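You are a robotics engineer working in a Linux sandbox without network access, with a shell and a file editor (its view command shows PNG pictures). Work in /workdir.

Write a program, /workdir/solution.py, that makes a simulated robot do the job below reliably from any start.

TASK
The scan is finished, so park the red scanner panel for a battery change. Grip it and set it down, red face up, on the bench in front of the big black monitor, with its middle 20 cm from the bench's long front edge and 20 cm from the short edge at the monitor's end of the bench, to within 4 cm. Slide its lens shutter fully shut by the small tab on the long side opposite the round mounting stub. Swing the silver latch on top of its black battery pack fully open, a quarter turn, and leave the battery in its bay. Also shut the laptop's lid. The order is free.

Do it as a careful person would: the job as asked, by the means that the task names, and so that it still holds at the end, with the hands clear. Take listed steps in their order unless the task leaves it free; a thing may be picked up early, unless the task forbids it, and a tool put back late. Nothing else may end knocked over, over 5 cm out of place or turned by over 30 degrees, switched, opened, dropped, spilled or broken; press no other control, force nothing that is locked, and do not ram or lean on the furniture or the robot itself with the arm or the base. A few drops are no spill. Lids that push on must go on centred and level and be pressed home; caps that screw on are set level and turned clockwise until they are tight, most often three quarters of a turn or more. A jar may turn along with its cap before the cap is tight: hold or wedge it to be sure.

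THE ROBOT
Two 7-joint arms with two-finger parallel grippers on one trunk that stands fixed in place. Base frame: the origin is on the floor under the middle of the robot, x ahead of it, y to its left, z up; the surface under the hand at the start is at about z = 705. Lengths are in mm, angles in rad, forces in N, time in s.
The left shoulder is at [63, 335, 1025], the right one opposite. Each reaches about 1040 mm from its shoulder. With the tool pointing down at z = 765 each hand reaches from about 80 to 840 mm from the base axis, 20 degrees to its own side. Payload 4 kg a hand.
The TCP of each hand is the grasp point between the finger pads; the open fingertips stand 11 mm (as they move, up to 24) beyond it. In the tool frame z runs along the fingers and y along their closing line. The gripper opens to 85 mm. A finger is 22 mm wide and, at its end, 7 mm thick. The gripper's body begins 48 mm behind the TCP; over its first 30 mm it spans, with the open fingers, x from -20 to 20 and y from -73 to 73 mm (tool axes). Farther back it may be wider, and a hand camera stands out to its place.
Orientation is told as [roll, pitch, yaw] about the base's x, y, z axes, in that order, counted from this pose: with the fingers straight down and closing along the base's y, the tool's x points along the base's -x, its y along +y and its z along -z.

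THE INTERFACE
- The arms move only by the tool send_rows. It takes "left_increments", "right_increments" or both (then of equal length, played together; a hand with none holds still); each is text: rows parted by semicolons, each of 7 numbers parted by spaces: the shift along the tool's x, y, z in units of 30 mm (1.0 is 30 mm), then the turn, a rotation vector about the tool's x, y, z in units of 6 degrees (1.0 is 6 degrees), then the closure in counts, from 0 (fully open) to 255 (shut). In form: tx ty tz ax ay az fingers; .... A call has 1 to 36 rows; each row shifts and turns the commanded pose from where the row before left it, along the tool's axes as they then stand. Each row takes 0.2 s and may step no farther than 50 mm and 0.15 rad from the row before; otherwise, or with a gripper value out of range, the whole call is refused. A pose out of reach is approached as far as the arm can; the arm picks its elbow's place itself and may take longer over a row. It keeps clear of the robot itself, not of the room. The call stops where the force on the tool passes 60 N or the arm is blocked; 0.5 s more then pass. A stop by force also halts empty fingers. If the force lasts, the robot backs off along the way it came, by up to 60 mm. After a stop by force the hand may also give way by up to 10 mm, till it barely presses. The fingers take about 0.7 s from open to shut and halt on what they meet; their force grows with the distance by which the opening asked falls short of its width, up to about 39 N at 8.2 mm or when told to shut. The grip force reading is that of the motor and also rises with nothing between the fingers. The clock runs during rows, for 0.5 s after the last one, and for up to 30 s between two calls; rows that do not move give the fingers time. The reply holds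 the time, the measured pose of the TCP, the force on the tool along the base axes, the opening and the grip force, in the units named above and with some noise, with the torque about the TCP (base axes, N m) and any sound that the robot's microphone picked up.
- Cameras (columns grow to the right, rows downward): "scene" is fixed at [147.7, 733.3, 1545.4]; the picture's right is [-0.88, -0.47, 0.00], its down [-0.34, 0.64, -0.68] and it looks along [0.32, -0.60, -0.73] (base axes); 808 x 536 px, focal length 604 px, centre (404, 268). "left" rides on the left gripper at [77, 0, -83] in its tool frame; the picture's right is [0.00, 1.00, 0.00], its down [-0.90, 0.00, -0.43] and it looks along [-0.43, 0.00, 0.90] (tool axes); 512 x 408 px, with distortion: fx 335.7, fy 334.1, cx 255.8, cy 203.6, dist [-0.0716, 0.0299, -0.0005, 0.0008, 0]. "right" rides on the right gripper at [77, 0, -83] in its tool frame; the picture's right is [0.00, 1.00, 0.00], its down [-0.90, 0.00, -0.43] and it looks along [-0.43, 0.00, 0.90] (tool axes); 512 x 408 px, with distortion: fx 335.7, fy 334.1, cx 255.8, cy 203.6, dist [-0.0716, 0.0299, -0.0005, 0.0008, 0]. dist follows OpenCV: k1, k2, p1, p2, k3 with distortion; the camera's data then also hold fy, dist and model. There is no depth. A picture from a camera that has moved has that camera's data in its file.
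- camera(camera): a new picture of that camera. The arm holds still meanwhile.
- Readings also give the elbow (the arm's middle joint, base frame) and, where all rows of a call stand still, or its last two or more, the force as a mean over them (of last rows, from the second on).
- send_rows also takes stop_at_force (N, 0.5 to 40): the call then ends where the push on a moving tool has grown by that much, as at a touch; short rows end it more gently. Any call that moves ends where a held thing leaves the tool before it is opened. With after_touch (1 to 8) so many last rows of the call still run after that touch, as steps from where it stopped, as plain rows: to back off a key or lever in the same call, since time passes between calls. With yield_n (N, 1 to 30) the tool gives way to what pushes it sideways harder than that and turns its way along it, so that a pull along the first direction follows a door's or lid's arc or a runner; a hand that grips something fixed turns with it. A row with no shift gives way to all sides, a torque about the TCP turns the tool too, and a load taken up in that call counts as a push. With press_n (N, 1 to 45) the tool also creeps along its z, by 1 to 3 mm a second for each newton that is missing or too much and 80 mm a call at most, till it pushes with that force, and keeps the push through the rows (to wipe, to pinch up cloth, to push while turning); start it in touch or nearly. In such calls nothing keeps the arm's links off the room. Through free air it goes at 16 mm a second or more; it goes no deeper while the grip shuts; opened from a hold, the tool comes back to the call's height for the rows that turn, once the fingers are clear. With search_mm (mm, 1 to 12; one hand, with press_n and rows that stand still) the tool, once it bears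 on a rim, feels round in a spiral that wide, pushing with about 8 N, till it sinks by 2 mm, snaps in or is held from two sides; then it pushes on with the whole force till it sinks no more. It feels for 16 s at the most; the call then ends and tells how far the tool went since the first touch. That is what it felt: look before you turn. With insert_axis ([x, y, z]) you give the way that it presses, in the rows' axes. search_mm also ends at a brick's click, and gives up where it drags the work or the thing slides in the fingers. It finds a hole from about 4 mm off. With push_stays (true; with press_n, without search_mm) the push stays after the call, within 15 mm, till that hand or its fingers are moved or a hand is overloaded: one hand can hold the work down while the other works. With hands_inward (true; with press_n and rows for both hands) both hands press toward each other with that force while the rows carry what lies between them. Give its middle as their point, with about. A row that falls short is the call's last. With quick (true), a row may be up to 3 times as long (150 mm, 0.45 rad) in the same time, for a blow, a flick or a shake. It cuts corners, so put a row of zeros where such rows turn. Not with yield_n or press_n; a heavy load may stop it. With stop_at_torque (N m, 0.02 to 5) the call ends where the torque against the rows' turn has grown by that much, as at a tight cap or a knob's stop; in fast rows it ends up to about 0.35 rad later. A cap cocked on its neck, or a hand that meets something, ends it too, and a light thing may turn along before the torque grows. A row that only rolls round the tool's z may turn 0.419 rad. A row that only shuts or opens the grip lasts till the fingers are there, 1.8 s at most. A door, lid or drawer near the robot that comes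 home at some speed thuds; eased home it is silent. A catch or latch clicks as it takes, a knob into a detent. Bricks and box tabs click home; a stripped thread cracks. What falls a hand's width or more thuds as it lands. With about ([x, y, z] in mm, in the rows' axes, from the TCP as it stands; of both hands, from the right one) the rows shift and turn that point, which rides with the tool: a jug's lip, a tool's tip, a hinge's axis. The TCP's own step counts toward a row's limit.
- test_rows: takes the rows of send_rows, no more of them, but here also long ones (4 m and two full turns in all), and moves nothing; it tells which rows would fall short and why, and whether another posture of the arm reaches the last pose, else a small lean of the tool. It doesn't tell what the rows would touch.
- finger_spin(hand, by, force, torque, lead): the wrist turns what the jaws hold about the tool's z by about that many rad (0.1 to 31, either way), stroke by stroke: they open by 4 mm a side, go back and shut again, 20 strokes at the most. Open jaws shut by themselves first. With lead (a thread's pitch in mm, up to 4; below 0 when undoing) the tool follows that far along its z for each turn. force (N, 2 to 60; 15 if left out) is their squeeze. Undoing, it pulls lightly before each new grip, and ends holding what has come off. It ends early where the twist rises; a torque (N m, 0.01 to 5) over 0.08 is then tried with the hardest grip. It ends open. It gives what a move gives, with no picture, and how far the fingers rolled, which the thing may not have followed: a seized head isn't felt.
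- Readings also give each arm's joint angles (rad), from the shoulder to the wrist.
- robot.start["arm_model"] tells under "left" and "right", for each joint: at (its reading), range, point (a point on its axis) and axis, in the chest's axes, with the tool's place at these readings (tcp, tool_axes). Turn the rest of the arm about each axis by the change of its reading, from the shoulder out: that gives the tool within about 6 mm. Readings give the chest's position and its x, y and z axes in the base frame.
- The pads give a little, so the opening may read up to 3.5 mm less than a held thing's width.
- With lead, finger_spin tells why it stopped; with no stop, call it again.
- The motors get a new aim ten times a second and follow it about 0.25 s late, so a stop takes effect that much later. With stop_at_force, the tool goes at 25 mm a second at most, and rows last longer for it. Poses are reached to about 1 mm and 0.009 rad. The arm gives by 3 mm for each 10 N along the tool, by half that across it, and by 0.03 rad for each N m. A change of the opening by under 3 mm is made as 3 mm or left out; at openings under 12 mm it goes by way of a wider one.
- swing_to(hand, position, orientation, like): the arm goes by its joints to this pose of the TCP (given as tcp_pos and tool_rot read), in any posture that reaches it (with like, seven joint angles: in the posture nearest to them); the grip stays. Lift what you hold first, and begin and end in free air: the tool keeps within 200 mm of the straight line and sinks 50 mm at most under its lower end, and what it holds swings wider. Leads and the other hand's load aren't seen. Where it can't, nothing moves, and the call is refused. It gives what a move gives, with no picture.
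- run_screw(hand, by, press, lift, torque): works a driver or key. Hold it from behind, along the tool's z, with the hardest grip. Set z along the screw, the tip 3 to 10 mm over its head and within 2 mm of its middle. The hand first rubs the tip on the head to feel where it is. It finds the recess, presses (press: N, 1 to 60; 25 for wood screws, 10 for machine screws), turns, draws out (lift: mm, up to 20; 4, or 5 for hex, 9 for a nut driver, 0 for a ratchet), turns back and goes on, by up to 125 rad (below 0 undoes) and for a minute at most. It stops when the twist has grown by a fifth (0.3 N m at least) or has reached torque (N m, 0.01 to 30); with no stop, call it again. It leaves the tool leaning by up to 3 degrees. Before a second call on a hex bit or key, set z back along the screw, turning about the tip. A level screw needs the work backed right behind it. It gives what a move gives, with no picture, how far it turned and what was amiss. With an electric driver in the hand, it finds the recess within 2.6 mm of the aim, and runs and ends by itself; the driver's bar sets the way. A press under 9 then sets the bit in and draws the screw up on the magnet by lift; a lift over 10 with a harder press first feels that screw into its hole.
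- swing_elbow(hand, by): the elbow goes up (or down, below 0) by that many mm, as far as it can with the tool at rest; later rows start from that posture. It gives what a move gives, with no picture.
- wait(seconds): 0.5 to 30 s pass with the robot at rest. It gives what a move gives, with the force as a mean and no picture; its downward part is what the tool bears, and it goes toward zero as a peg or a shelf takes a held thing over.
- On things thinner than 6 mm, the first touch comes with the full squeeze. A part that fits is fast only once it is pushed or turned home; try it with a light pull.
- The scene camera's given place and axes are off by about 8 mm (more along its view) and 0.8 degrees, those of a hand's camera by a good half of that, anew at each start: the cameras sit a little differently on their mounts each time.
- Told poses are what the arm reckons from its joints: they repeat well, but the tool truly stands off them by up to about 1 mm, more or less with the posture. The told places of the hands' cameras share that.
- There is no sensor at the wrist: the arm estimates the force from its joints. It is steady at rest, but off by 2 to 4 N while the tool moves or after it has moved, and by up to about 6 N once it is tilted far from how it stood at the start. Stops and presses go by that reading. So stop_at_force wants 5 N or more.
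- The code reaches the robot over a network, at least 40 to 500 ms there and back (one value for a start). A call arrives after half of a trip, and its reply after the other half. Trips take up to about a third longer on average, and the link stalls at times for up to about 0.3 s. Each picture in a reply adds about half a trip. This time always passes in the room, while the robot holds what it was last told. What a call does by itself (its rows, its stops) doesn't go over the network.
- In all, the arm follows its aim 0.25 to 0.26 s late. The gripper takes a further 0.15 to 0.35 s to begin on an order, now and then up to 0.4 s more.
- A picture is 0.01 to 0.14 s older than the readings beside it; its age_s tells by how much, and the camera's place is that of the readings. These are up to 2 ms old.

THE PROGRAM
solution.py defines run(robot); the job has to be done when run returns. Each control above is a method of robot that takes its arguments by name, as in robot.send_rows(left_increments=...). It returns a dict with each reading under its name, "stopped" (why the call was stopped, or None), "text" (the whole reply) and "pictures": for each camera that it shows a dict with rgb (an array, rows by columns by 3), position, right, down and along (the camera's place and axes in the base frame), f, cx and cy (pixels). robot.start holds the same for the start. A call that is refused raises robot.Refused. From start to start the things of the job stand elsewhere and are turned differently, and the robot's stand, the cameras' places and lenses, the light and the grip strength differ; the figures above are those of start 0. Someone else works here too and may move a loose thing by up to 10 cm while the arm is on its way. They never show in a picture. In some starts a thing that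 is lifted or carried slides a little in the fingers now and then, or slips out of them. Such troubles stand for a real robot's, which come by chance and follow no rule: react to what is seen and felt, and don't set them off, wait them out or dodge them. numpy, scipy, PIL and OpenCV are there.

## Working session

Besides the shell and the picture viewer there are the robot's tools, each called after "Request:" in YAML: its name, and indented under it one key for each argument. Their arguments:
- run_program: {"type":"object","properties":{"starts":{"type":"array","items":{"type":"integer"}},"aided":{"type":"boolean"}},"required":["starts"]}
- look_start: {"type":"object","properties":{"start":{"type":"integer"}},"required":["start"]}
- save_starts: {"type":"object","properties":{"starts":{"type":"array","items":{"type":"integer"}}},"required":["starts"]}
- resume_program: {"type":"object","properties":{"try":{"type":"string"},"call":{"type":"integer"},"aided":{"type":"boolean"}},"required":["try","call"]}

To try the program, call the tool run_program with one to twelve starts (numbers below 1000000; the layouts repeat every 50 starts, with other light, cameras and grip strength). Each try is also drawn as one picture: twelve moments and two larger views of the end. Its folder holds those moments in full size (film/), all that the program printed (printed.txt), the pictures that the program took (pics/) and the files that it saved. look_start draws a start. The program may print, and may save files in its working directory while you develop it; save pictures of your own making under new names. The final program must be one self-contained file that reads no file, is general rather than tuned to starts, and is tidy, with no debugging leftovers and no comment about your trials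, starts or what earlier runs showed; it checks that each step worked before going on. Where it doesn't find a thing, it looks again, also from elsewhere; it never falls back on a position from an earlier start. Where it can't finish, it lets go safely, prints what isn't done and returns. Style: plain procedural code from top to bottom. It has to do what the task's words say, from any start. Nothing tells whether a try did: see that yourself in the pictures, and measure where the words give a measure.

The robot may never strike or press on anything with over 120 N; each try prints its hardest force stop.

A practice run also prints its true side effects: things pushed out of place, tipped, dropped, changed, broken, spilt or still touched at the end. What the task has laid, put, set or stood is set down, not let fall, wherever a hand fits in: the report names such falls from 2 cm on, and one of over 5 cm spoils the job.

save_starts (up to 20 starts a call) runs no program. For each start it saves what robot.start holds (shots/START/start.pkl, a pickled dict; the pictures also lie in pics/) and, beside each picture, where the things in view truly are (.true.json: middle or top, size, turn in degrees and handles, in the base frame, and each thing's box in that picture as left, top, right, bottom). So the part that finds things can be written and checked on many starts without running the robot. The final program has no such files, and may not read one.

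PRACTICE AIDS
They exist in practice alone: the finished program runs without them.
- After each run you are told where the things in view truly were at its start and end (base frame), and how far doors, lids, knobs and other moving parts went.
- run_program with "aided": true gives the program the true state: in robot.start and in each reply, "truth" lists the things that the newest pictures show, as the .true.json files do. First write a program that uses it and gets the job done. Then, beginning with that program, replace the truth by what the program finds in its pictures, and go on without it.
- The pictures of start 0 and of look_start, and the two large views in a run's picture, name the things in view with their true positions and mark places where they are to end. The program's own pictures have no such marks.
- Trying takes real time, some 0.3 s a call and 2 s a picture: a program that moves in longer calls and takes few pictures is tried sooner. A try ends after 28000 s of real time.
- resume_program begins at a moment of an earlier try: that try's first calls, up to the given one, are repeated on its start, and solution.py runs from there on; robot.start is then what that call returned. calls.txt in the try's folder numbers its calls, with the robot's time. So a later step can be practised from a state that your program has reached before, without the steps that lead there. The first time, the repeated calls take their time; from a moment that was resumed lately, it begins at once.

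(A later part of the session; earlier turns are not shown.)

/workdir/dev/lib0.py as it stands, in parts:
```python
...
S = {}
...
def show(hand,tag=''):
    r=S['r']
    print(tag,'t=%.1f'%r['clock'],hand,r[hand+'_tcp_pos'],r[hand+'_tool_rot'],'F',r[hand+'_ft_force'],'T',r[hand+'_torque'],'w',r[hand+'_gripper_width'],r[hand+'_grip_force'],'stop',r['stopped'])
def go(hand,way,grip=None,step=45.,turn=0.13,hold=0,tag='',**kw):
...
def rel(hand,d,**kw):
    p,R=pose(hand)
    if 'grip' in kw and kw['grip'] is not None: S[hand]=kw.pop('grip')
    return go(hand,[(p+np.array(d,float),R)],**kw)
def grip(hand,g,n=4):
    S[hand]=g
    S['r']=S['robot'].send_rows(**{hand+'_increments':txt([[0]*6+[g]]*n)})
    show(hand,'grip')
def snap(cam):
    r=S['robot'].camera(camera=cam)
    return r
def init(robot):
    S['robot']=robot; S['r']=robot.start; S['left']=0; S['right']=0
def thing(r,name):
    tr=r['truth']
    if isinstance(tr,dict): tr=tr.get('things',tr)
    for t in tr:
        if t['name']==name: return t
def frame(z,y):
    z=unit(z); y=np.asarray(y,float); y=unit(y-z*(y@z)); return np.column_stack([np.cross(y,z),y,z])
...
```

Request:
run_program:
  starts: [4]
  aided: true

```text
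start 4: the program ran to its end; ended at 51 s after 43 calls; force stops 0; side effects: none; picture: runs/003_start4/film.png
truly, at the start (base frame, mm): red scanner panel middle [417.0, -88.0, 755.0], turned 90.0 degrees; bench space in front of the monitor top [420.0, 330.0, 705.0], turned -90.0 degrees; lens shutter middle [397.0, 38.0, 742.0], slid to 34.0 (shut 0.0, open 34.0); battery latch middle [332.0, -131.0, 811.0], turned to 0.0 degrees (shut 0.0, open 90.0); laptop lid middle [870.0, 243.0, 877.0], turned to 75.0 degrees (shut 0.0, open 110.0); battery pack middle [311.0, -131.0, 789.0], turned 90.0 degrees; scanner scan key middle [498.0, -128.0, 775.0], slid to -0.0 (shut 0.0, open 2.0)
truly, at the end (base frame, mm): red scanner panel middle [418.0, -94.0, 755.0], turned 90.0 degrees; bench space in front of the monitor top [420.0, 330.0, 705.0], turned -90.0 degrees; lens shutter middle [397.0, 31.0, 742.0], slid to 34.0 (shut 0.0, open 34.0); battery latch middle [333.0, -139.0, 811.0], turned to 0.0 degrees (shut 0.0, open 90.0); laptop lid middle [870.0, 243.0, 877.0], turned to 75.0 degrees (shut 0.0, open 110.0); scanner scan key middle [500.0, -133.0, 775.0], slid to -0.0 (shut 0.0, open 2.0); battery pack middle [313.0, -139.0, 789.0], turned 90.0 degrees; scanner power key middle [540.0, -133.0, 775.0], slid to -0.0 (shut 0.0, open 2.0)
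truly, parts that move: lens shutter slides from 0 (shut) to 34 (open) mm: 34 at the start, 34 to 34 on the way, 34 at the end; battery latch turns from 0 (shut) to 90 (open) degrees: 0 at the start, 0 to 0 on the way, 0 at the end; laptop lid turns from 0 (shut) to 110 (open) degrees: 75 at the start, 75 to 75 on the way, 75 at the end; scanner scan key slides from 0 (shut) to 2 (open) mm: -0 at the start, -0 to -0 on the way, -0 at the end; scanner power key slides from 0 (shut) to 2 (open) mm: -0 at the start, -0 to -0 on the way, -0 at the end; laptop enter key slides from 0 (shut) to 2 (open) mm: -0 at the start, -0 to -0 on the way, -0 at the end; laptop space key slides from 0 (shut) to 2 (open) mm: -0 at the start, -0 to -0 on the way, -0 at the end
7.0, -180.3, 904.7] [0.0, 0.004, -1.576] F [0.5, -0.1, 1.5] T [-0.1, -0.14, 0.12] w 85.0 0.1 stop None
 t=23.5 right [417.8, -180.4, 740.5] [-0.001, 0.003, -1.566] F [0.2, -0.4, 0.8] T [0.05, 0.08, 0.25] w 85.0 0.1 stop None
grip t=25.5 right [416.1, -180.5, 740.4] [-0.007, 0.002, -1.571] F [-3.3, -0.3, 0.6] T [0.18, -0.61, -0.17] w 37.4 28.8 stop None
 t=27.1 right [416.3, -180.1, 744.5] [-0.012, -0.005, -1.571] F [-0.1, 3.3, -11.5] T [-0.35, 0.37, -0.2] w 37.4 28.5 stop None
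 t=28.6 right [416.4, -178.5, 752.2] [-0.014, -0.004, -1.571] F [-1.2, 5.3, -12.1] T [-0.53, -0.08, -0.4] w 37.4 27.9 stop None
 t=30.0 right [416.8, -177.8, 760.6] [-0.012, -0.004, -1.571] F [-1.0, 4.4, -12.3] T [-0.18, -0.03, -0.26] w 37.4 28.9 stop None
 t=31.4 right [416.9, -179.1, 768.1] [-0.012, -0.002, -1.571] F [-0.2, 5.0, -11.5] T [-0.27, 0.03, -0.02] w 37.4 28.8 stop None
 t=32.9 right [416.9, -178.0, 776.6] [-0.01, -0.002, -1.571] F [-0.4, 3.5, -11.2] T [0.07, -0.05, 0.05] w 37.4 28.4 stop None
 t=34.3 right [417.1, -178.7, 784.0] [-0.012, -0.006, -1.571] F [0.3, 4.8, -14.6] T [-0.45, 0.02, -0.25] w 37.4 28.4 stop None
 t=35.8 right [416.6, -180.7, 792.1] [-0.01, -0.024, -1.571] F [-0.8, 3.0, -15.2] T [-0.99, 0.12, -0.13] w 37.4 28.8 stop None
 t=37.3 right [416.7, -180.3, 800.4] [-0.007, -0.021, -1.569] F [-0.5, 2.5, -15.6] T [-0.87, -0.02, -0.39] w 37.4 29.2 stop None
 t=38.8 right [416.6, -182.9, 795.1] [-0.004, 0.002, -1.569] F [-1.9, -4.1, -6.2] T [-0.02, 0.25, 0.03] w 37.4 28.9 stop None
 t=40.1 right [417.3, -185.4, 788.3] [0.0, 0.002, -1.569] F [-1.1, -7.9, -5.2] T [-0.1, -0.7, -0.08] w 37.4 28.8 stop None
 t=41.5 right [417.9, -186.1, 779.7] [-0.002, 0.0, -1.567] F [1.2, -9.7, -4.1] T [0.29, 0.39, 0.4] w 37.4 28.5 stop None
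 t=42.9 right [419.0, -186.0, 772.3] [-0.004, 0.005, -1.564] F [1.5, -9.3, -3.2] T [0.27, 0.05, 0.38] w 37.4 29.1 stop None
 t=44.2 right [418.2, -185.0, 762.7] [-0.003, 0.002, -1.567] F [-1.0, -6.7, -6.5] T [-0.22, -0.69, 0.08] w 37.4 28.4 stop None
 t=45.5 right [418.4, -184.6, 755.1] [-0.001, 0.002, -1.566] F [-0.5, -7.0, -8.5] T [-0.22, -0.86, -0.11] w 37.4 29.0 stop None
 t=46.9 right [417.9, -184.6, 746.8] [-0.004, 0.004, -1.569] F [-0.2, -7.7, -6.4] T [0.01, -0.38, -0.01] w 37.4 28.8 stop None
grip t=49.5 right [417.8, -184.4, 747.2] [-0.003, 0.003, -1.566] F [0.0, -0.6, 0.4] T [0.19, -0.33, -0.09] w 85.0 0.0 stop None
 t=50.9 right [416.9, -179.8, 899.0] [0.0, 0.003, -1.567] F [1.5, -0.4, -0.1] T [0.14, 0.1, -0.04] w 85.0 0.1 stop None
```

```bash
cd /workdir/runs/003_start4; ls . pics film; head -c 6000 printed.txt; head -20 calls.txt | cut -c1-200
```

```text
.:
calls.txt
film
film.png
pics
printed.txt
solution.py

film:
00_0s.png
01_6s.png
02_24s.png
03_26s.png
04_27s.png
05_30s.png
06_31s.png
07_34s.png
08_36s.png
09_37s.png
10_50s.png
11_51s.png

pics:
000_left.json
000_left.png
000_right.json
000_right.png
000_scene.json
000_scene.png
002_right.json
002_right.png
004_right.json
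004_right.png
006_right.json
006_right.png
009_right.json
009_right.png
011_right.json
011_right.png
014_right.json
014_right.png
019_right.json
019_right.png
020_scene.json
020_scene.png
022_scene.json
022_scene.png
024_scene.json
024_scene.png
026_scene.json
026_scene.png
028_scene.json
028_scene.png
030_scene.json
030_scene.png
032_scene.json
032_scene.png
034_scene.json
034_scene.png
036_scene.json
036_scene.png
037_right.json
037_right.png
[{'name': 'red scanner panel', 'centre': [417.0, -88.0, 755.0], 'size': [241.0, 320.0, 100.0], 'yaw': 90.0, 'tilt': 0, 'foot_top_z': [705.0, 804.0]}, {'name': 'bench space in front of the monitor', 'top': [420.0, 330.0, 705.0], 'size': [340.0, 360.0], 'yaw': -90.0}, {'name': 'lens shutter', 'centre': [397.0, 38.0, 742.0], 'handles': [[372.0, 47.0, 742.0]], 'moves': 'slides', 'axis': [-1.0, 0.01, 0.0], 'now': 34.0, 'shut_open': [0.0, 34.0]}, {'name': 'battery latch', 'centre': [332.0, -131.0, 811.0], 'handles': [[325.0, -131.0, 815.0]], 'moves': 'turns', 'axis': [0.0, 0.0, -1.0], 'pivot': [364.0, -132.0, 804.0], 'now': 0.0, 'shut_open': [0.0, 90.0]}, {'name': 'laptop lid', 'centre': [870.0, 243.0, 877.0], 'handles': [[836.0, 242.0, 1004.0]], 'moves': 'turns', 'axis': [-0.05, 1.0, 0.0], 'pivot': [903.0, 245.0, 745.0], 'now': 75.0, 'shut_open': [0.0, 110.0]}, {'name': 'battery pack', 'centre': [311.0, -131.0, 789.0], 'size': [38.0, 84.0, 30.0], 'yaw': 90.0, 'tilt': 0, 'foot_top_z': [774.0, 804.0]}, {'name': 'scanner scan key', 'centre': [498.0, -128.0, 775.0], 'handles': [[498.0, -128.0, 776.0]], 'moves': 'slides', 'axis': [0.0, 0.0, -1.0], 'now': -0.0, 'shut_open': [0.0, 2.0]}]
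 t=1.8 right [450.6, -87.7, 997.8] [0.0, 0.448, 0.003] F [0.3, -0.6, 0.9] T [0.02, -0.06, 0.1] w 85.0 0.0 stop None
clock: 1.8
left_tcp_pos: [336.9, 166.4, 1170.4]
left_tool_rot: [0.0, 0.0, -0.002]
left_ft_force: [0.3, -0.8, 0.0]
left_torque: [0.16, 0.1, 0.04]
left_gripper_width: 85.0
left_grip_force: 0.0
left_joint angles: [0.36, 0.026, -0.176, 1.436, 0.005, 1.679, 2.608]
left_elbow: [71.0, 332.0, 1445.0]
right_tcp_pos: [450.6, -87.7, 997.8]
right_tool_rot: [0.0, 0.448, 0.003]
right_ft_force: [0.3, -0.6, 0.9]
right_torque: [0.02, -0.06, 0.1]
right_gripper_width: 85.0
right_grip_force: 0.0
right_joint angles: [0.429, 0.703, -0.003, 1.091, -0.183, 1.758, 2.716]
right_elbow: [309.9, -221.9, 1345.9]
right joints allow a turn about the tool's z of: [6.283, -1.047]
chest position: [-0.2, -0.0, 1024.6]
chest axes: [[1.0, 0.0, 0.0002], [0.0, 1.0, 0.0], [-0.0002, 0.0, 1.0]]
dict_keys([])
dict_keys(['stopped', 'text', 'taken', 'truth', 'pictures'])
 t=3.2 right [450.3, -167.5, 855.3] [0.0, 0.452, 0.002] F [1.1, 0.3, 0.2] T [-0.02, 0.34, 0.16] w 85.0 0.0 stop None
clock: 3.2
left_tcp_pos: [337.1, 166.5, 1170.3]
left_tool_rot: [0.0, 0.0, 0.0]
left_ft_force: [0.6, -1.0, -0.1]
left_torque: [0.29, 0.12, -0.03]
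left_gripper_width: 85.0
left_grip_force: 0.0
left_joint angles: [0.358, 0.026, -0.176, 1.436, 0.005, 1.679, 2.608]
left_elbow: [71.0, 332.0, 1445.0]
right_tcp_pos: [450.3, -167.5, 855.3]
right_tool_rot: [0.0, 0.452, 0.002]
right_ft_force: [1.1, 0.3, 0.2]
right_torque: [-0.02, 0.34, 0.16]
right_gripper_width: 85.0
right_grip_force: 0.0
right_joint angles: [0.29, 0.787, -0.014, 1.424, -0.122, 1.365, 2.894]
right_elbow: [347.0, -250.1, 1322.1]
right joints allow a turn about the tool's z of: [6.283, -1.222]
chest position: [-0.1, -0.0, 1024.6]
chest axes: [[1.0, 0.0, 0.0001], [0.0, 1.0, 0.0], [-0.0001, 0.0, 1.0]]
dict_keys([])
dict_keys(['stopped', 'text', 'taken', 'truth', 'pictures'])
 t=4.4 right [370.7, -133.6, 856.8] [0.0, 0.438, -0.005] F [1.5, 0.1, -0.1] T [-0.05, 0.18, 0.06] w 85.0 0.0 stop None
clock: 4.4
left_tcp_pos: [337.2, 166.4, 1170.2]
left_tool_rot: [0.0, 0.0, 0.0]
left_ft_force: [0.5, -1.1, -0.2]
left_torque: [0.29, 0.08, -0.08]
left_gripper_width: 85.0
left_grip_force: 0.1
left_joint angles: [0.36, 0.028, -0.176, 1.435, 0.005, 1.679, 2.608]
left_elbow: [71.9, 330.9, 1445.1]
right_tcp_pos: [370.7, -133.6, 856.8]
right_tool_rot: [0.0, 0.438, -0.005]
right_ft_force: [1.5, 0.1, -0.1]
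right_torque: [-0.05, 0.18, 0.06]
right_gripper_width: 85.0
right_grip_force: 0.0
right_joint angles: [0.372, 0.665, -0.066, 1.682, -0.15, 1.201, 2.787]
right_elbow: [303.0, -241.3, 1356.0]
right joints allow a turn about the tool's z of: [6.283, -1.571]
chest position: [0.0, -0.0, 1024.6]
chest axes: [[1.0, 0.0, 0.0], [0.0, 1.0, 0.0], [0.0, 0.0, 1.0]]
dict_keys([])
dict_keys(['stopped', 'text', 'taken', 'truth', 'pictures'])
 t=6.1 right [410.7, 42.2, 856.8] [-0.005, 0.445, 0.0] F [1.2, 0.2, 0.0] T [-0.11, 0.18, 0.24] w 85.0 0.0 stop None
clock: 6.1
left_tcp_pos: [337.2, 166.4, 1170.3]
left_tool_rot: [0.0, 0.0, -0.002]
left_ft_force: [0.5, -0.1, -0.1]
left_torque: [0.01, 0.14, 0.04]
left_gripper_width: 85.0
left_grip_force: 0.0
left_joint angles: [0.36, 0.028, -0.176, 1.435, 0.005, 1.679, 2.608]
left_elbow: [71.9, 330.9, 1445.1]
right_tcp_pos: [410.7, 42.2, 856.8]
right_tool_rot: [-0.005, 0.445, 0.0]
right_ft_force: [1.2, 0.2, 0.0]
right_torque: [-0.11, 0.18, 0.24]
right_gripper_width: 85.0
right_grip_force: 0.0
right_joint angles: [0.623, 0.916, -0.072, 1.136, -0.215, 1.45, 2.532]
right_elbow: [334.0, -139.8, 1281.1]
right joints allow a turn about the tool's z of: [6.109, -1.222]
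chest position: [0.0, -0.0, 1024.6]
chest axes: [[1.0, 0.0, 0.0], [0.0, 1.0, 0.0], [0.0, 0.0, 1.0]]
dict_keys([])
dict_keys(['stopped', 'text', 'taken', 'truth', 'pictures'])
 t=8.8 right [375.3, -182.4, 863.0] [0.005, -0.14, 0.0] F [-0.4, 0.9, 0.5] T [-0.19, -0.18, 0.3] w 85.0 0.1 stop None
clock: 8.8
left_tcp_pos: [337.3, 166.5, 1170.3]
left_tool_rot: [0.0, 0.0, 0.0]
left_ft_force: [0.2, -0.3, 0.4]
left_torque: [0.11, 0.13, 0.05]
left_gripper_width: 85.0
left_grip_force: 0.1
left_joint angles: [0.358, 0.028, -0.176, 1.435, 0.005, 1.679, 2.608]
left_elbow: [72.0, 332.0, 1445.0]
right_tcp_pos: [375.3, -182.4, 863.0]
right_tool_rot: [0.005, -0.14, 0.0]
right_ft_force: [-0.4, 0.9, 0.5]
right_torque: [-0.19, -0.18, 0.3]
right_gripper_width: 85.0
right_grip_force: 0.1
right_joint angles: [0.546, 0.305, 0.072, 2.22, 0.08, 0.492, 2.594]
right_elbow: [170.9, -269.0, 1426.0]
right joints allow a turn about the tool's z of: [6.283, -1.571]
chest position: [0.0, -0.0, 1024.6]
chest axes: [[1.0, 0.0, 0.0], [0.0, 1.0, 0.0], [0.0, 0.0, 1.0]]
dict_keys([])
dict_keys(['stopped', 'text', 'taken', 'truth', 'pictures'])
 t=12.0 right [373.1, -246.1, 868.9] [0.681, 0.021, 1 1.8 s send_rows
2 1.9 s camera
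3 3.2 s send_rows
4 3.3 s camera
5 4.4 s send_rows
6 4.5 s camera
7 6.1 s send_rows
8 6.1 s camera
9 8.8 s send_rows
10 8.8 s camera
11 12.0 s send_rows
12 12.1 s camera
13 15.6 s send_rows
14 23.5 s send_rows
15 25.5 s send_rows
16 25.5 s camera
17 25.6 s camera
18 27.1 s send_rows
19 27.1 s camera
20 28.6 s send_rows
```

View /workdir/runs/003_start4/film.png

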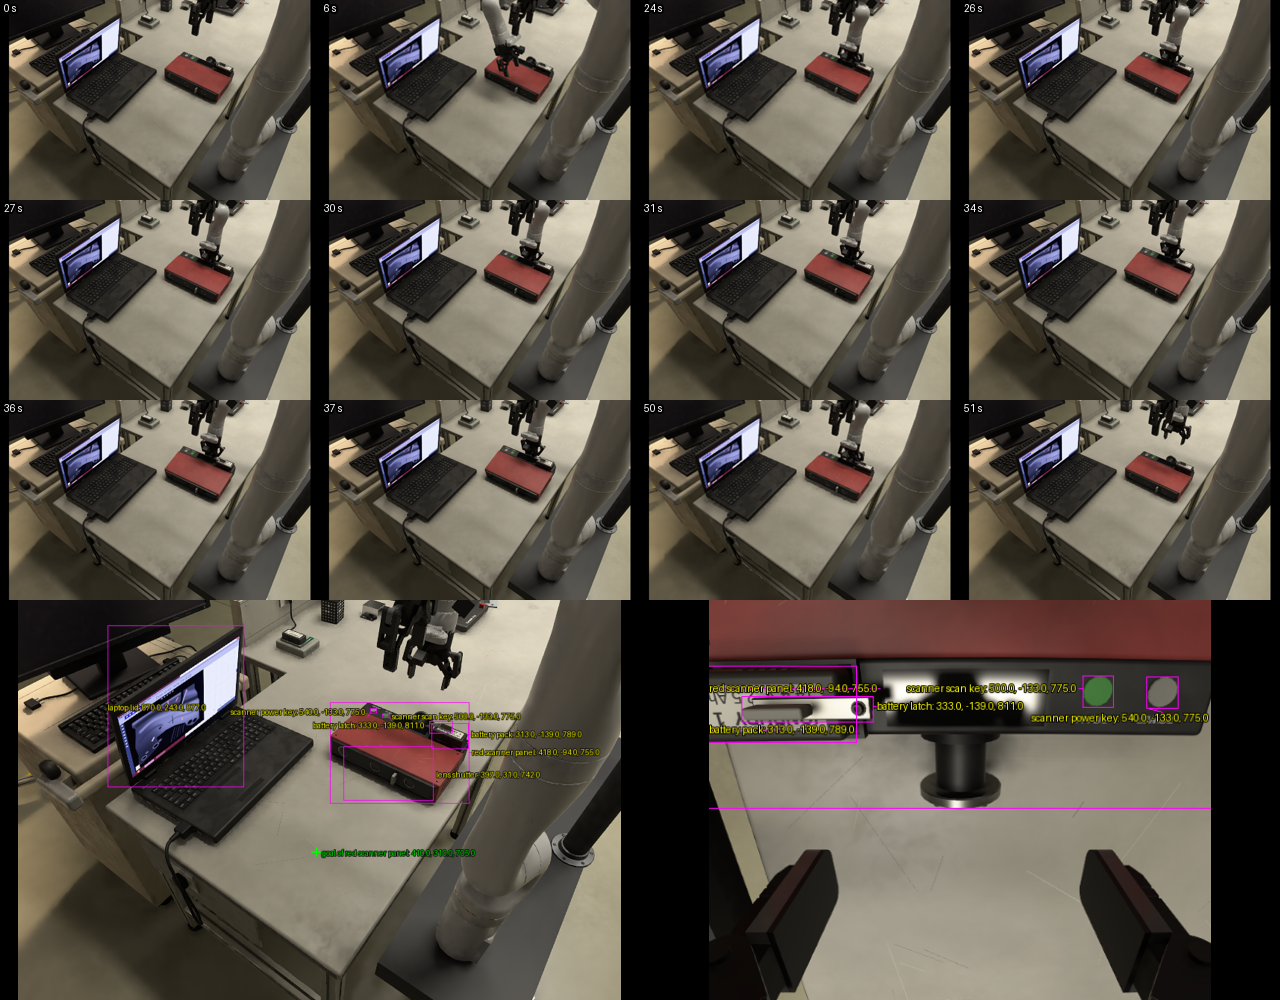

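```bash
cd /workdir/runs/003_start4/pics; python3 -c "
from PIL import Image
fs=['002','004','006','009','011','014','019','037']
W=Image.new('RGB',(512*4,408*2))
for j,f in enumerate(fs): W.paste(Image.open(f+'_right.png'),((j%4)*512,(j//4)*408))
W.save('/tmp/a.png')
W=Image.new('RGB',(600*3,520))
for j,f in enumerate(['020','030','036']): W.paste(Image.open(f+'_scene.png').crop((380,20,680,280)).resize((600,520),Image.LANCZOS),(j*600,0))
W.save('/tmp/b.png')
"
```

```text
(no output)
```

View /tmp/a.png

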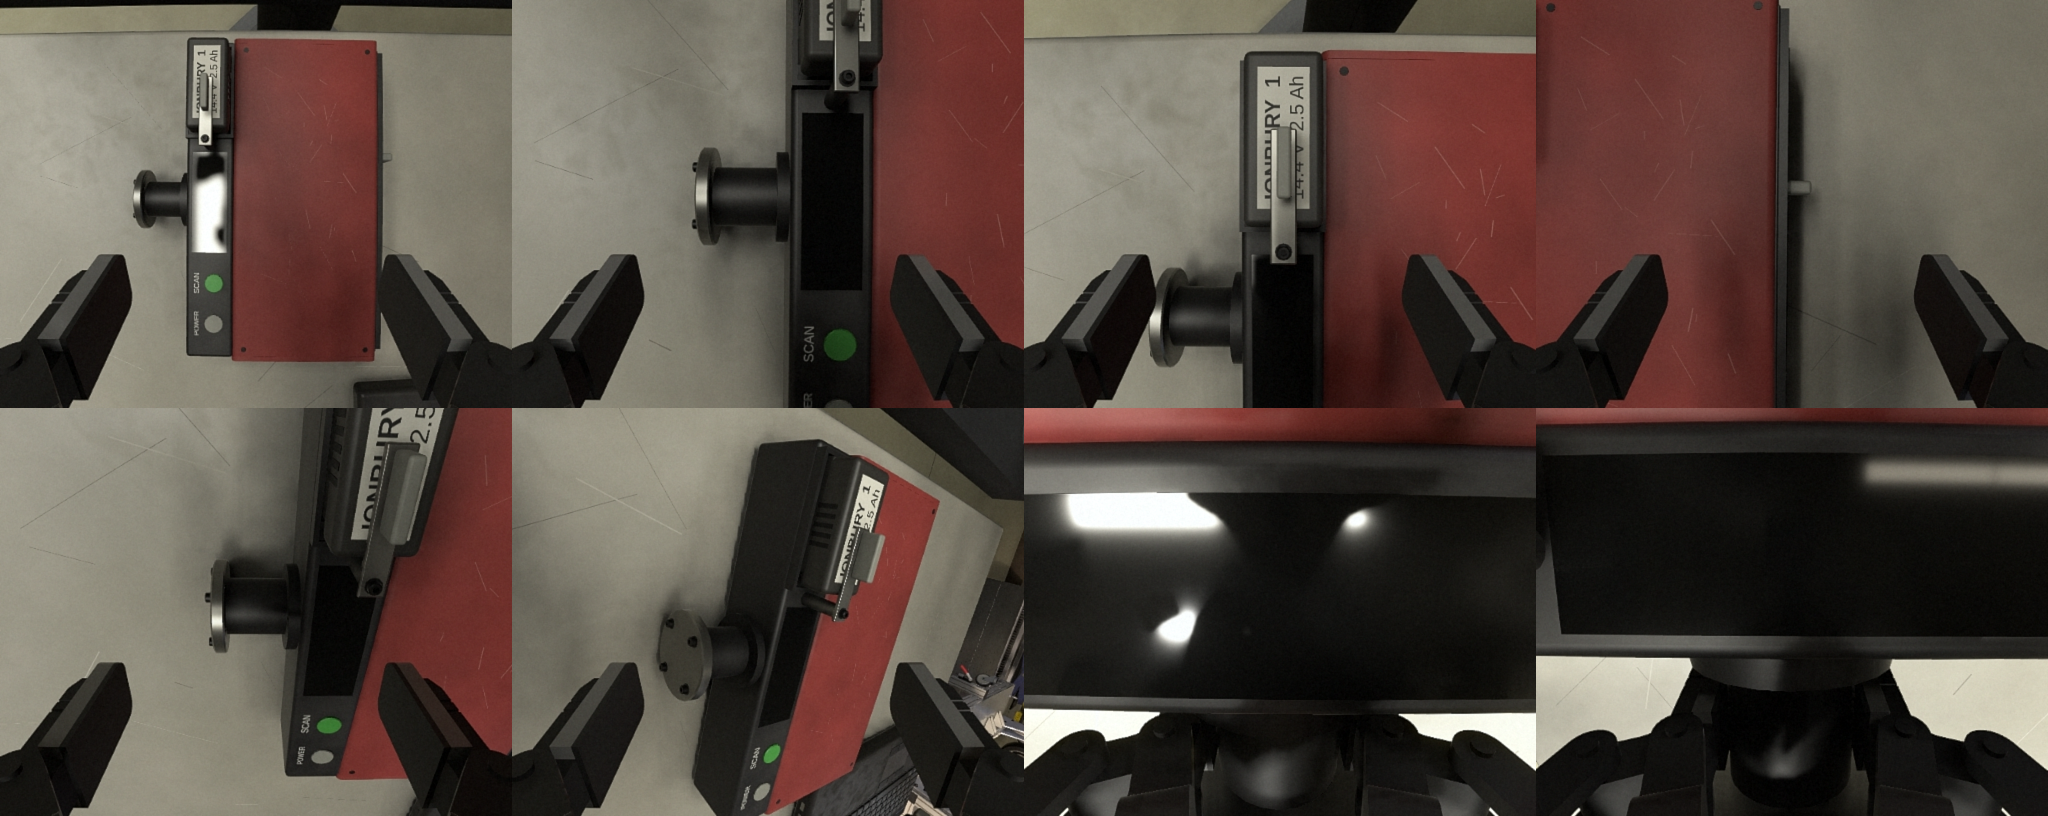

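View /tmp/b.png

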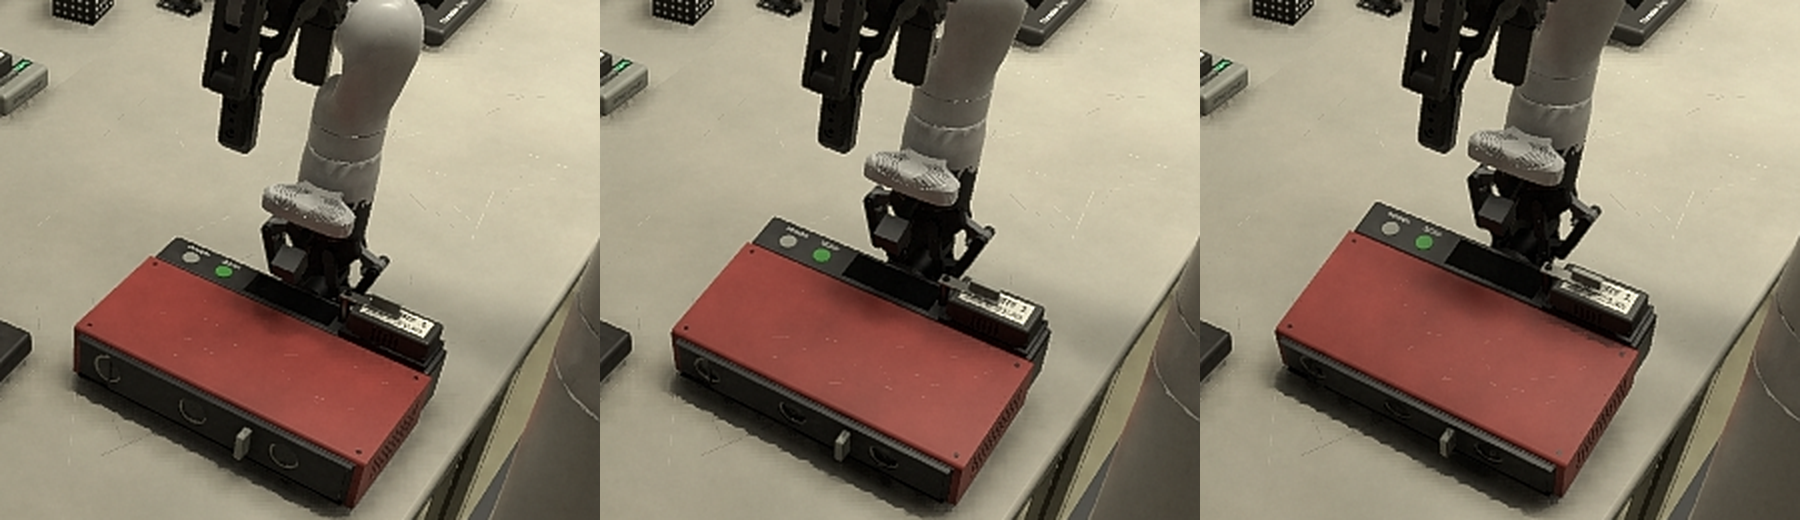

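```bash
cd /workdir/dev && cat > vt.py <<'EOF'
import numpy as np, cv2, json, pickle
from scipy.spatial.transform import Rotation as Rot
np.set_printoptions(precision=2, suppress=True, linewidth=160)
def rz(a): return Rot.from_euler('z',a).as_matrix()
def load(path):
    d=json.load(open(path+'.json'))
    for k in ('position','right','down','along','dist'):
        if k in d: d[k]=np.array(d[k],float)
    d['rgb']=cv2.imread(path+'.png')[:,:,::-1].copy()
    return d
def project(p,X):
    X=np.asarray(X,float); d=X-p['position']
    z=d@p['along']; x=d@p['right']/z; y=d@p['down']/z
    if 'dist' in p:
        k1,k2,p1,p2,k3=p['dist']; r2=x*x+y*y; s=1+k1*r2+k2*r2*r2+k3*r2**3
        x,y=x*s+2*p1*x*y+p2*(r2+2*x*x), y*s+p1*(r2+2*y*y)+2*p2*x*y
    return np.stack([p['f']*x+p['cx'],p.get('fy',p['f'])*y+p['cy']],-1)
def rays(p,uv):
    uv=np.asarray(uv,float).reshape(-1,1,2)
    K=np.array([[p['f'],0,p['cx']],[0,p.get('fy',p['f']),p['cy']],[0,0,1]])
    n=cv2.undistortPoints(uv,K,np.array(p.get('dist',np.zeros(5)),float)).reshape(-1,2)
    return n[:,:1]*p['right']+n[:,1:]*p['down']+p['along']
def back(p,uv,z):
    d=rays(p,uv); return p['position']+d*((z-p['position'][2])/d[:,2:])
def ortho(p,o,ex,ey,xr,yr,s=4,grid=10):
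    xs=np.arange(xr[0],xr[1],1/s); ys=np.arange(yr[0],yr[1],1/s)
    X=o+xs[None,:,None]*ex+ys[:,None,None]*ey
    uv=project(p,X).astype(np.float32)
    im=cv2.remap(p['rgb'],uv[...,0],uv[...,1],cv2.INTER_CUBIC)
    im=(255*(im/255.)**0.65).astype(np.uint8)
    if grid:
        ov=im.copy()
        for x in range(int(np.ceil(xr[0]/grid))*grid,int(xr[1]),grid):
            u=int((x-xr[0])*s); cv2.line(ov,(u,0),(u,im.shape[0]),(0,255,255),1)
            if x%(2*grid)==0: cv2.putText(im,str(x),(u+2,12),0,0.4,(255,255,0),1); cv2.putText(ov,str(x),(u+2,12),0,0.4,(255,255,0),1)
        for y in range(int(np.ceil(yr[0]/grid))*grid,int(yr[1]),grid):
            u=int((y-yr[0])*s); cv2.line(ov,(0,u),(im.shape[1],u),(0,255,255),1)
            if y%(2*grid)==0: cv2.putText(im,str(y),(2,u-2),0,0.4,(255,255,0),1); cv2.putText(ov,str(y),(2,u-2),0,0.4,(255,255,0),1)
        im=cv2.addWeighted(im,0.75,ov,0.25,0)
    return im
def save(f,im): cv2.imwrite(f,im[:,:,::-1])
def hcat(ims):
    h=max(i.shape[0] for i in ims)
    return np.hstack([np.pad(i,((0,h-i.shape[0]),(0,4),(0,0))) for i in ims])
def truth(i):
    T={}
    for c in ['left','right','scene']:
        for t in json.load(open(f'/workdir/shots/{i}/pics/000_{c}.true.json'))['things']: T[t['name']]=t
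    return T
EOF
python3 -c "
from vt import *
A=rz(np.radians(90.)-0.005*0); c=np.array([417,-88,705.])
D='/workdir/runs/003_start4/pics/'
o=lambda z:c+[0,0,z]
ims=[ortho(load(D+'002_right'),o(70),A[:,0],A[:,1],(-130,150),(-180,180),3),
ortho(load(D+'004_right'),o(35),A[:,0],A[:,1],(-130,-50),(-50,50),6),
ortho(load(D+'006_right'),o(103),A[:,0],A[:,1],(-75,-15),(30,160),6),
ortho(load(D+'009_right'),o(48),A[:,0],A[:,1],(110,150),(20,70),6)]
save('/tmp/a.png',hcat(ims))
"
```

```text
(no output)
```

View /tmp/a.png

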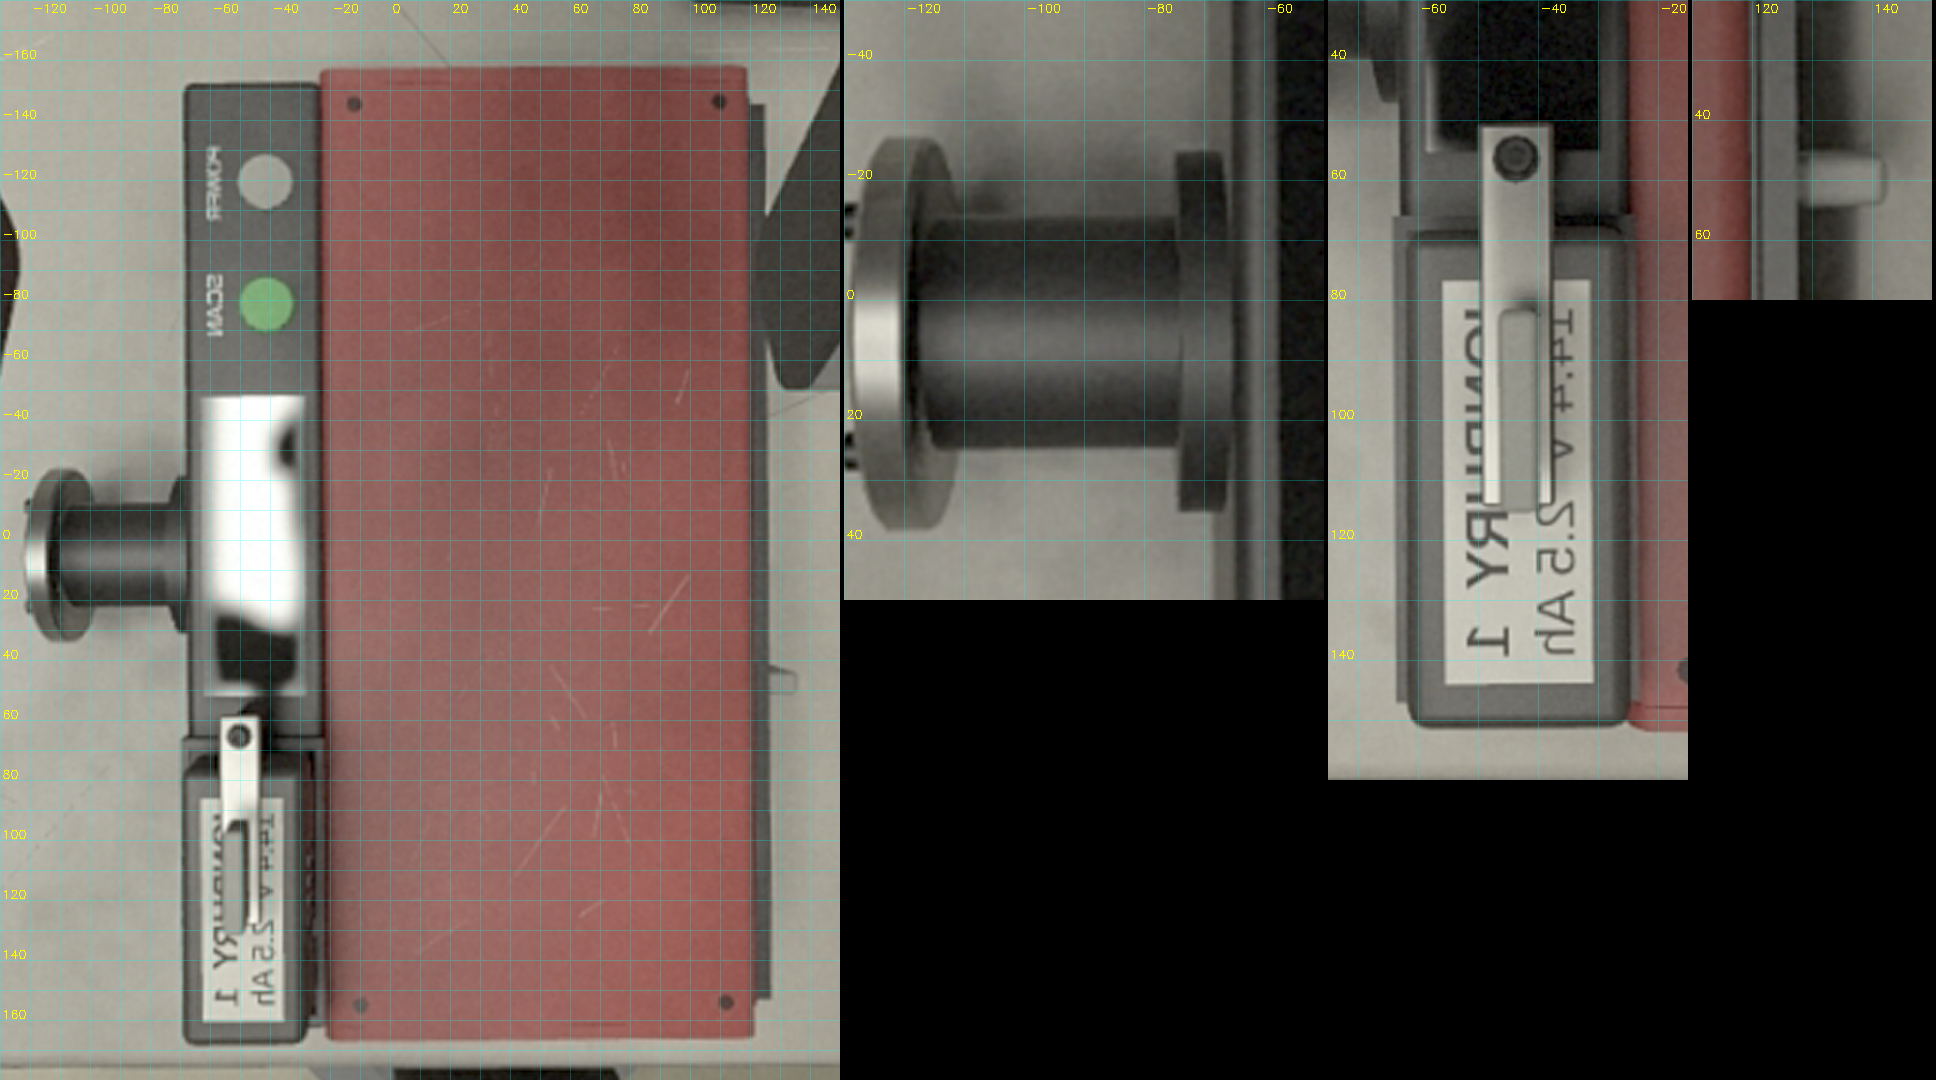

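```bash
cd /workdir/dev && cat > e2.py <<'EOF'
def tr(cam='scene'):
    r=snap(cam)
    P=thing(r,'red scanner panel'); s=thing(r,'lens shutter')
    print('    truth',P and (P['centre'],P['yaw'],P['tilt'],P['foot_top_z']), s and s['now'])
def run(robot):
    init(robot)
    P=thing(robot.start,'red scanner panel'); c=np.array(P['centre']); c[2]=705; A=rz(np.radians(P['yaw']))
    W=lambda *v: c+A@np.array(v,float)
    h='right'
    for lean,dz in ((12,-4),(18,-4)):
        P=thing(snap('scene'),'red scanner panel'); c=np.array(P['centre']); c[2]=705; A=rz(np.radians(P['yaw']))
        t=np.radians(lean); z=A@np.array([np.sin(t),0,-np.cos(t)])
        R=frame(z,-A[:,1])
        g=W(-93.5,0,35)-z*dz
        go(h,[(g-z*170,R)])
        go(h,[(g-z*70,R)])
        go(h,[(g,R)],stop_at_force=10)
        grip(h,255)
        for i in range(7):
            rel(h,[0,0,14],hold=3)
            tr()
        S['r']=robot.wait(seconds=8); show(h); tr()
        for i in range(7):
            rel(h,[0,0,-14],hold=3)
        tr()
        grip(h,0)
        rel(h,-z*150)
EOF
cat lib0.py e2.py > ../solution.py
```

```text
(no output)
```

Request:
run_program:
  starts: [4]
  aided: true

```text
start 4: the program ran to its end; ended at 87 s after 62 calls; force stops 0; side effects: none; picture: runs/004_start4/film.png
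truly, at the start (base frame, mm): red scanner panel middle [417.0, -88.0, 755.0], turned 90.0 degrees; bench space in front of the monitor top [420.0, 330.0, 705.0], turned -90.0 degrees; lens shutter middle [397.0, 38.0, 742.0], slid to 34.0 (shut 0.0, open 34.0); battery latch middle [332.0, -131.0, 811.0], turned to 0.0 degrees (shut 0.0, open 90.0); laptop lid middle [870.0, 243.0, 877.0], turned to 75.0 degrees (shut 0.0, open 110.0); battery pack middle [311.0, -131.0, 789.0], turned 90.0 degrees; scanner scan key middle [498.0, -128.0, 775.0], slid to -0.0 (shut 0.0, open 2.0)
truly, at the end (base frame, mm): red scanner panel middle [417.0, -96.0, 755.0], turned 90.0 degrees; bench space in front of the monitor top [420.0, 330.0, 705.0], turned -90.0 degrees; lens shutter middle [395.0, 29.0, 742.0], slid to 34.0 (shut 0.0, open 34.0); battery latch middle [332.0, -141.0, 811.0], turned to 0.0 degrees (shut 0.0, open 90.0); laptop lid middle [870.0, 243.0, 877.0], turned to 75.0 degrees (shut 0.0, open 110.0); scanner scan key middle [499.0, -135.0, 775.0], slid to -0.0 (shut 0.0, open 2.0); battery pack middle [312.0, -141.0, 789.0], turned 90.0 degrees; scanner power key middle [539.0, -135.0, 775.0], slid to -0.0 (shut 0.0, open 2.0)
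truly, parts that move: lens shutter slides from 0 (shut) to 34 (open) mm: 34 at the start, 34 to 34 on the way, 34 at the end; battery latch turns from 0 (shut) to 90 (open) degrees: 0 at the start, 0 to 0 on the way, 0 at the end; laptop lid turns from 0 (shut) to 110 (open) degrees: 75 at the start, 75 to 75 on the way, 75 at the end; scanner scan key slides from 0 (shut) to 2 (open) mm: -0 at the start, -0 to -0 on the way, -0 at the end; scanner power key slides from 0 (shut) to 2 (open) mm: -0 at the start, -0 to -0 on the way, -0 at the end
759.8] [-0.012, 0.307, -1.581] F [-0.7, 2.3, -13.7] T [0.34, 0.0, -0.31] w 37.4 28.5 stop None
    truth ([416.0, -92.0, 760.0], 90.0, 3, [705.0, 815.0]) 34.0
 t=58.3 right [415.1, -186.1, 773.1] [-0.019, 0.286, -1.583] F [-0.8, 2.0, -15.7] T [-1.35, -0.09, -0.29] w 37.4 28.4 stop None
    truth ([416.0, -93.0, 767.0], 89.0, 6, [704.0, 830.0]) 34.0
 t=59.7 right [415.4, -188.0, 791.9] [-0.007, 0.295, -1.571] F [-1.1, -0.8, -19.1] T [-1.96, -0.31, 0.37] w 37.4 28.7 stop None
    truth ([416.0, -95.0, 786.0], 90.0, 6, [722.0, 850.0]) 34.0
 t=61.4 right [416.1, -188.5, 805.1] [-0.006, 0.312, -1.576] F [0.0, 0.5, -20.8] T [-2.14, -0.43, 0.21] w 37.4 29.0 stop None
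    truth ([417.0, -95.0, 801.0], 89.0, 6, [738.0, 864.0]) 34.0
 t=63.5 right [415.6, -186.3, 820.8] [-0.005, 0.314, -1.569] F [-0.2, -1.4, -20.7] T [-1.89, -0.5, 0.14] w 37.4 28.8 stop None
    truth ([416.0, -93.0, 816.0], 90.0, 5, [753.0, 879.0]) 34.0
 t=65.0 right [416.0, -187.1, 834.5] [-0.005, 0.314, -1.571] F [-0.1, 0.2, -20.8] T [-2.27, -0.41, 0.17] w 37.4 28.6 stop None
    truth ([416.0, -94.0, 830.0], 90.0, 5, [767.0, 893.0]) 34.0
 t=73.6 right [416.0, -187.0, 834.4] [-0.005, 0.314, -1.571] F [-0.1, 0.2, -20.7] T [-2.29, -0.41, 0.18] w 37.4 28.7 stop None
    truth ([416.0, -94.0, 830.0], 90.0, 5, [767.0, 893.0]) 34.0
 t=75.1 right [415.6, -187.2, 820.2] [-0.005, 0.314, -1.569] F [0.2, 0.1, -20.2] T [-2.32, -0.32, 0.07] w 37.4 28.9 stop None
 t=76.5 right [415.8, -187.1, 806.5] [-0.005, 0.314, -1.571] F [0.7, -0.4, -19.2] T [-2.17, -0.18, 0.18] w 37.4 28.9 stop None
 t=77.8 right [415.5, -187.2, 792.0] [-0.005, 0.314, -1.569] F [0.7, 0.7, -20.1] T [-2.33, -0.13, 0.15] w 37.4 28.8 stop None
 t=79.2 right [415.0, -187.5, 778.2] [-0.007, 0.314, -1.571] F [0.0, 0.0, -20.2] T [-2.36, -0.3, 0.17] w 37.4 28.5 stop None
 t=80.5 right [416.2, -187.9, 765.9] [-0.019, 0.333, -1.578] F [0.2, -1.6, -15.8] T [-1.71, -0.04, 0.07] w 37.4 28.3 stop None
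 t=81.9 right [417.1, -188.7, 756.3] [-0.015, 0.379, -1.571] F [2.1, -7.7, -6.1] T [-0.28, 0.28, 0.59] w 37.4 28.7 stop None
 t=83.2 right [417.2, -189.2, 750.4] [-0.012, 0.389, -1.569] F [-1.8, -7.5, 9.1] T [-0.12, -0.32, 0.28] w 37.4 28.8 stop None
    truth ([417.0, -96.0, 755.0], 90.0, 0, [705.0, 804.0]) 34.0
grip t=86.0 right [416.2, -188.8, 736.4] [-0.01, 0.312, -1.574] F [1.6, 0.3, 0.8] T [-0.31, 0.18, 0.26] w 84.6 0.0 stop None
 t=87.4 right [415.7, -234.8, 879.3] [-0.007, 0.314, -1.574] F [0.4, 0.4, -0.7] T [-0.06, 0.05, 0.17] w 84.6 0.1 stop None
```

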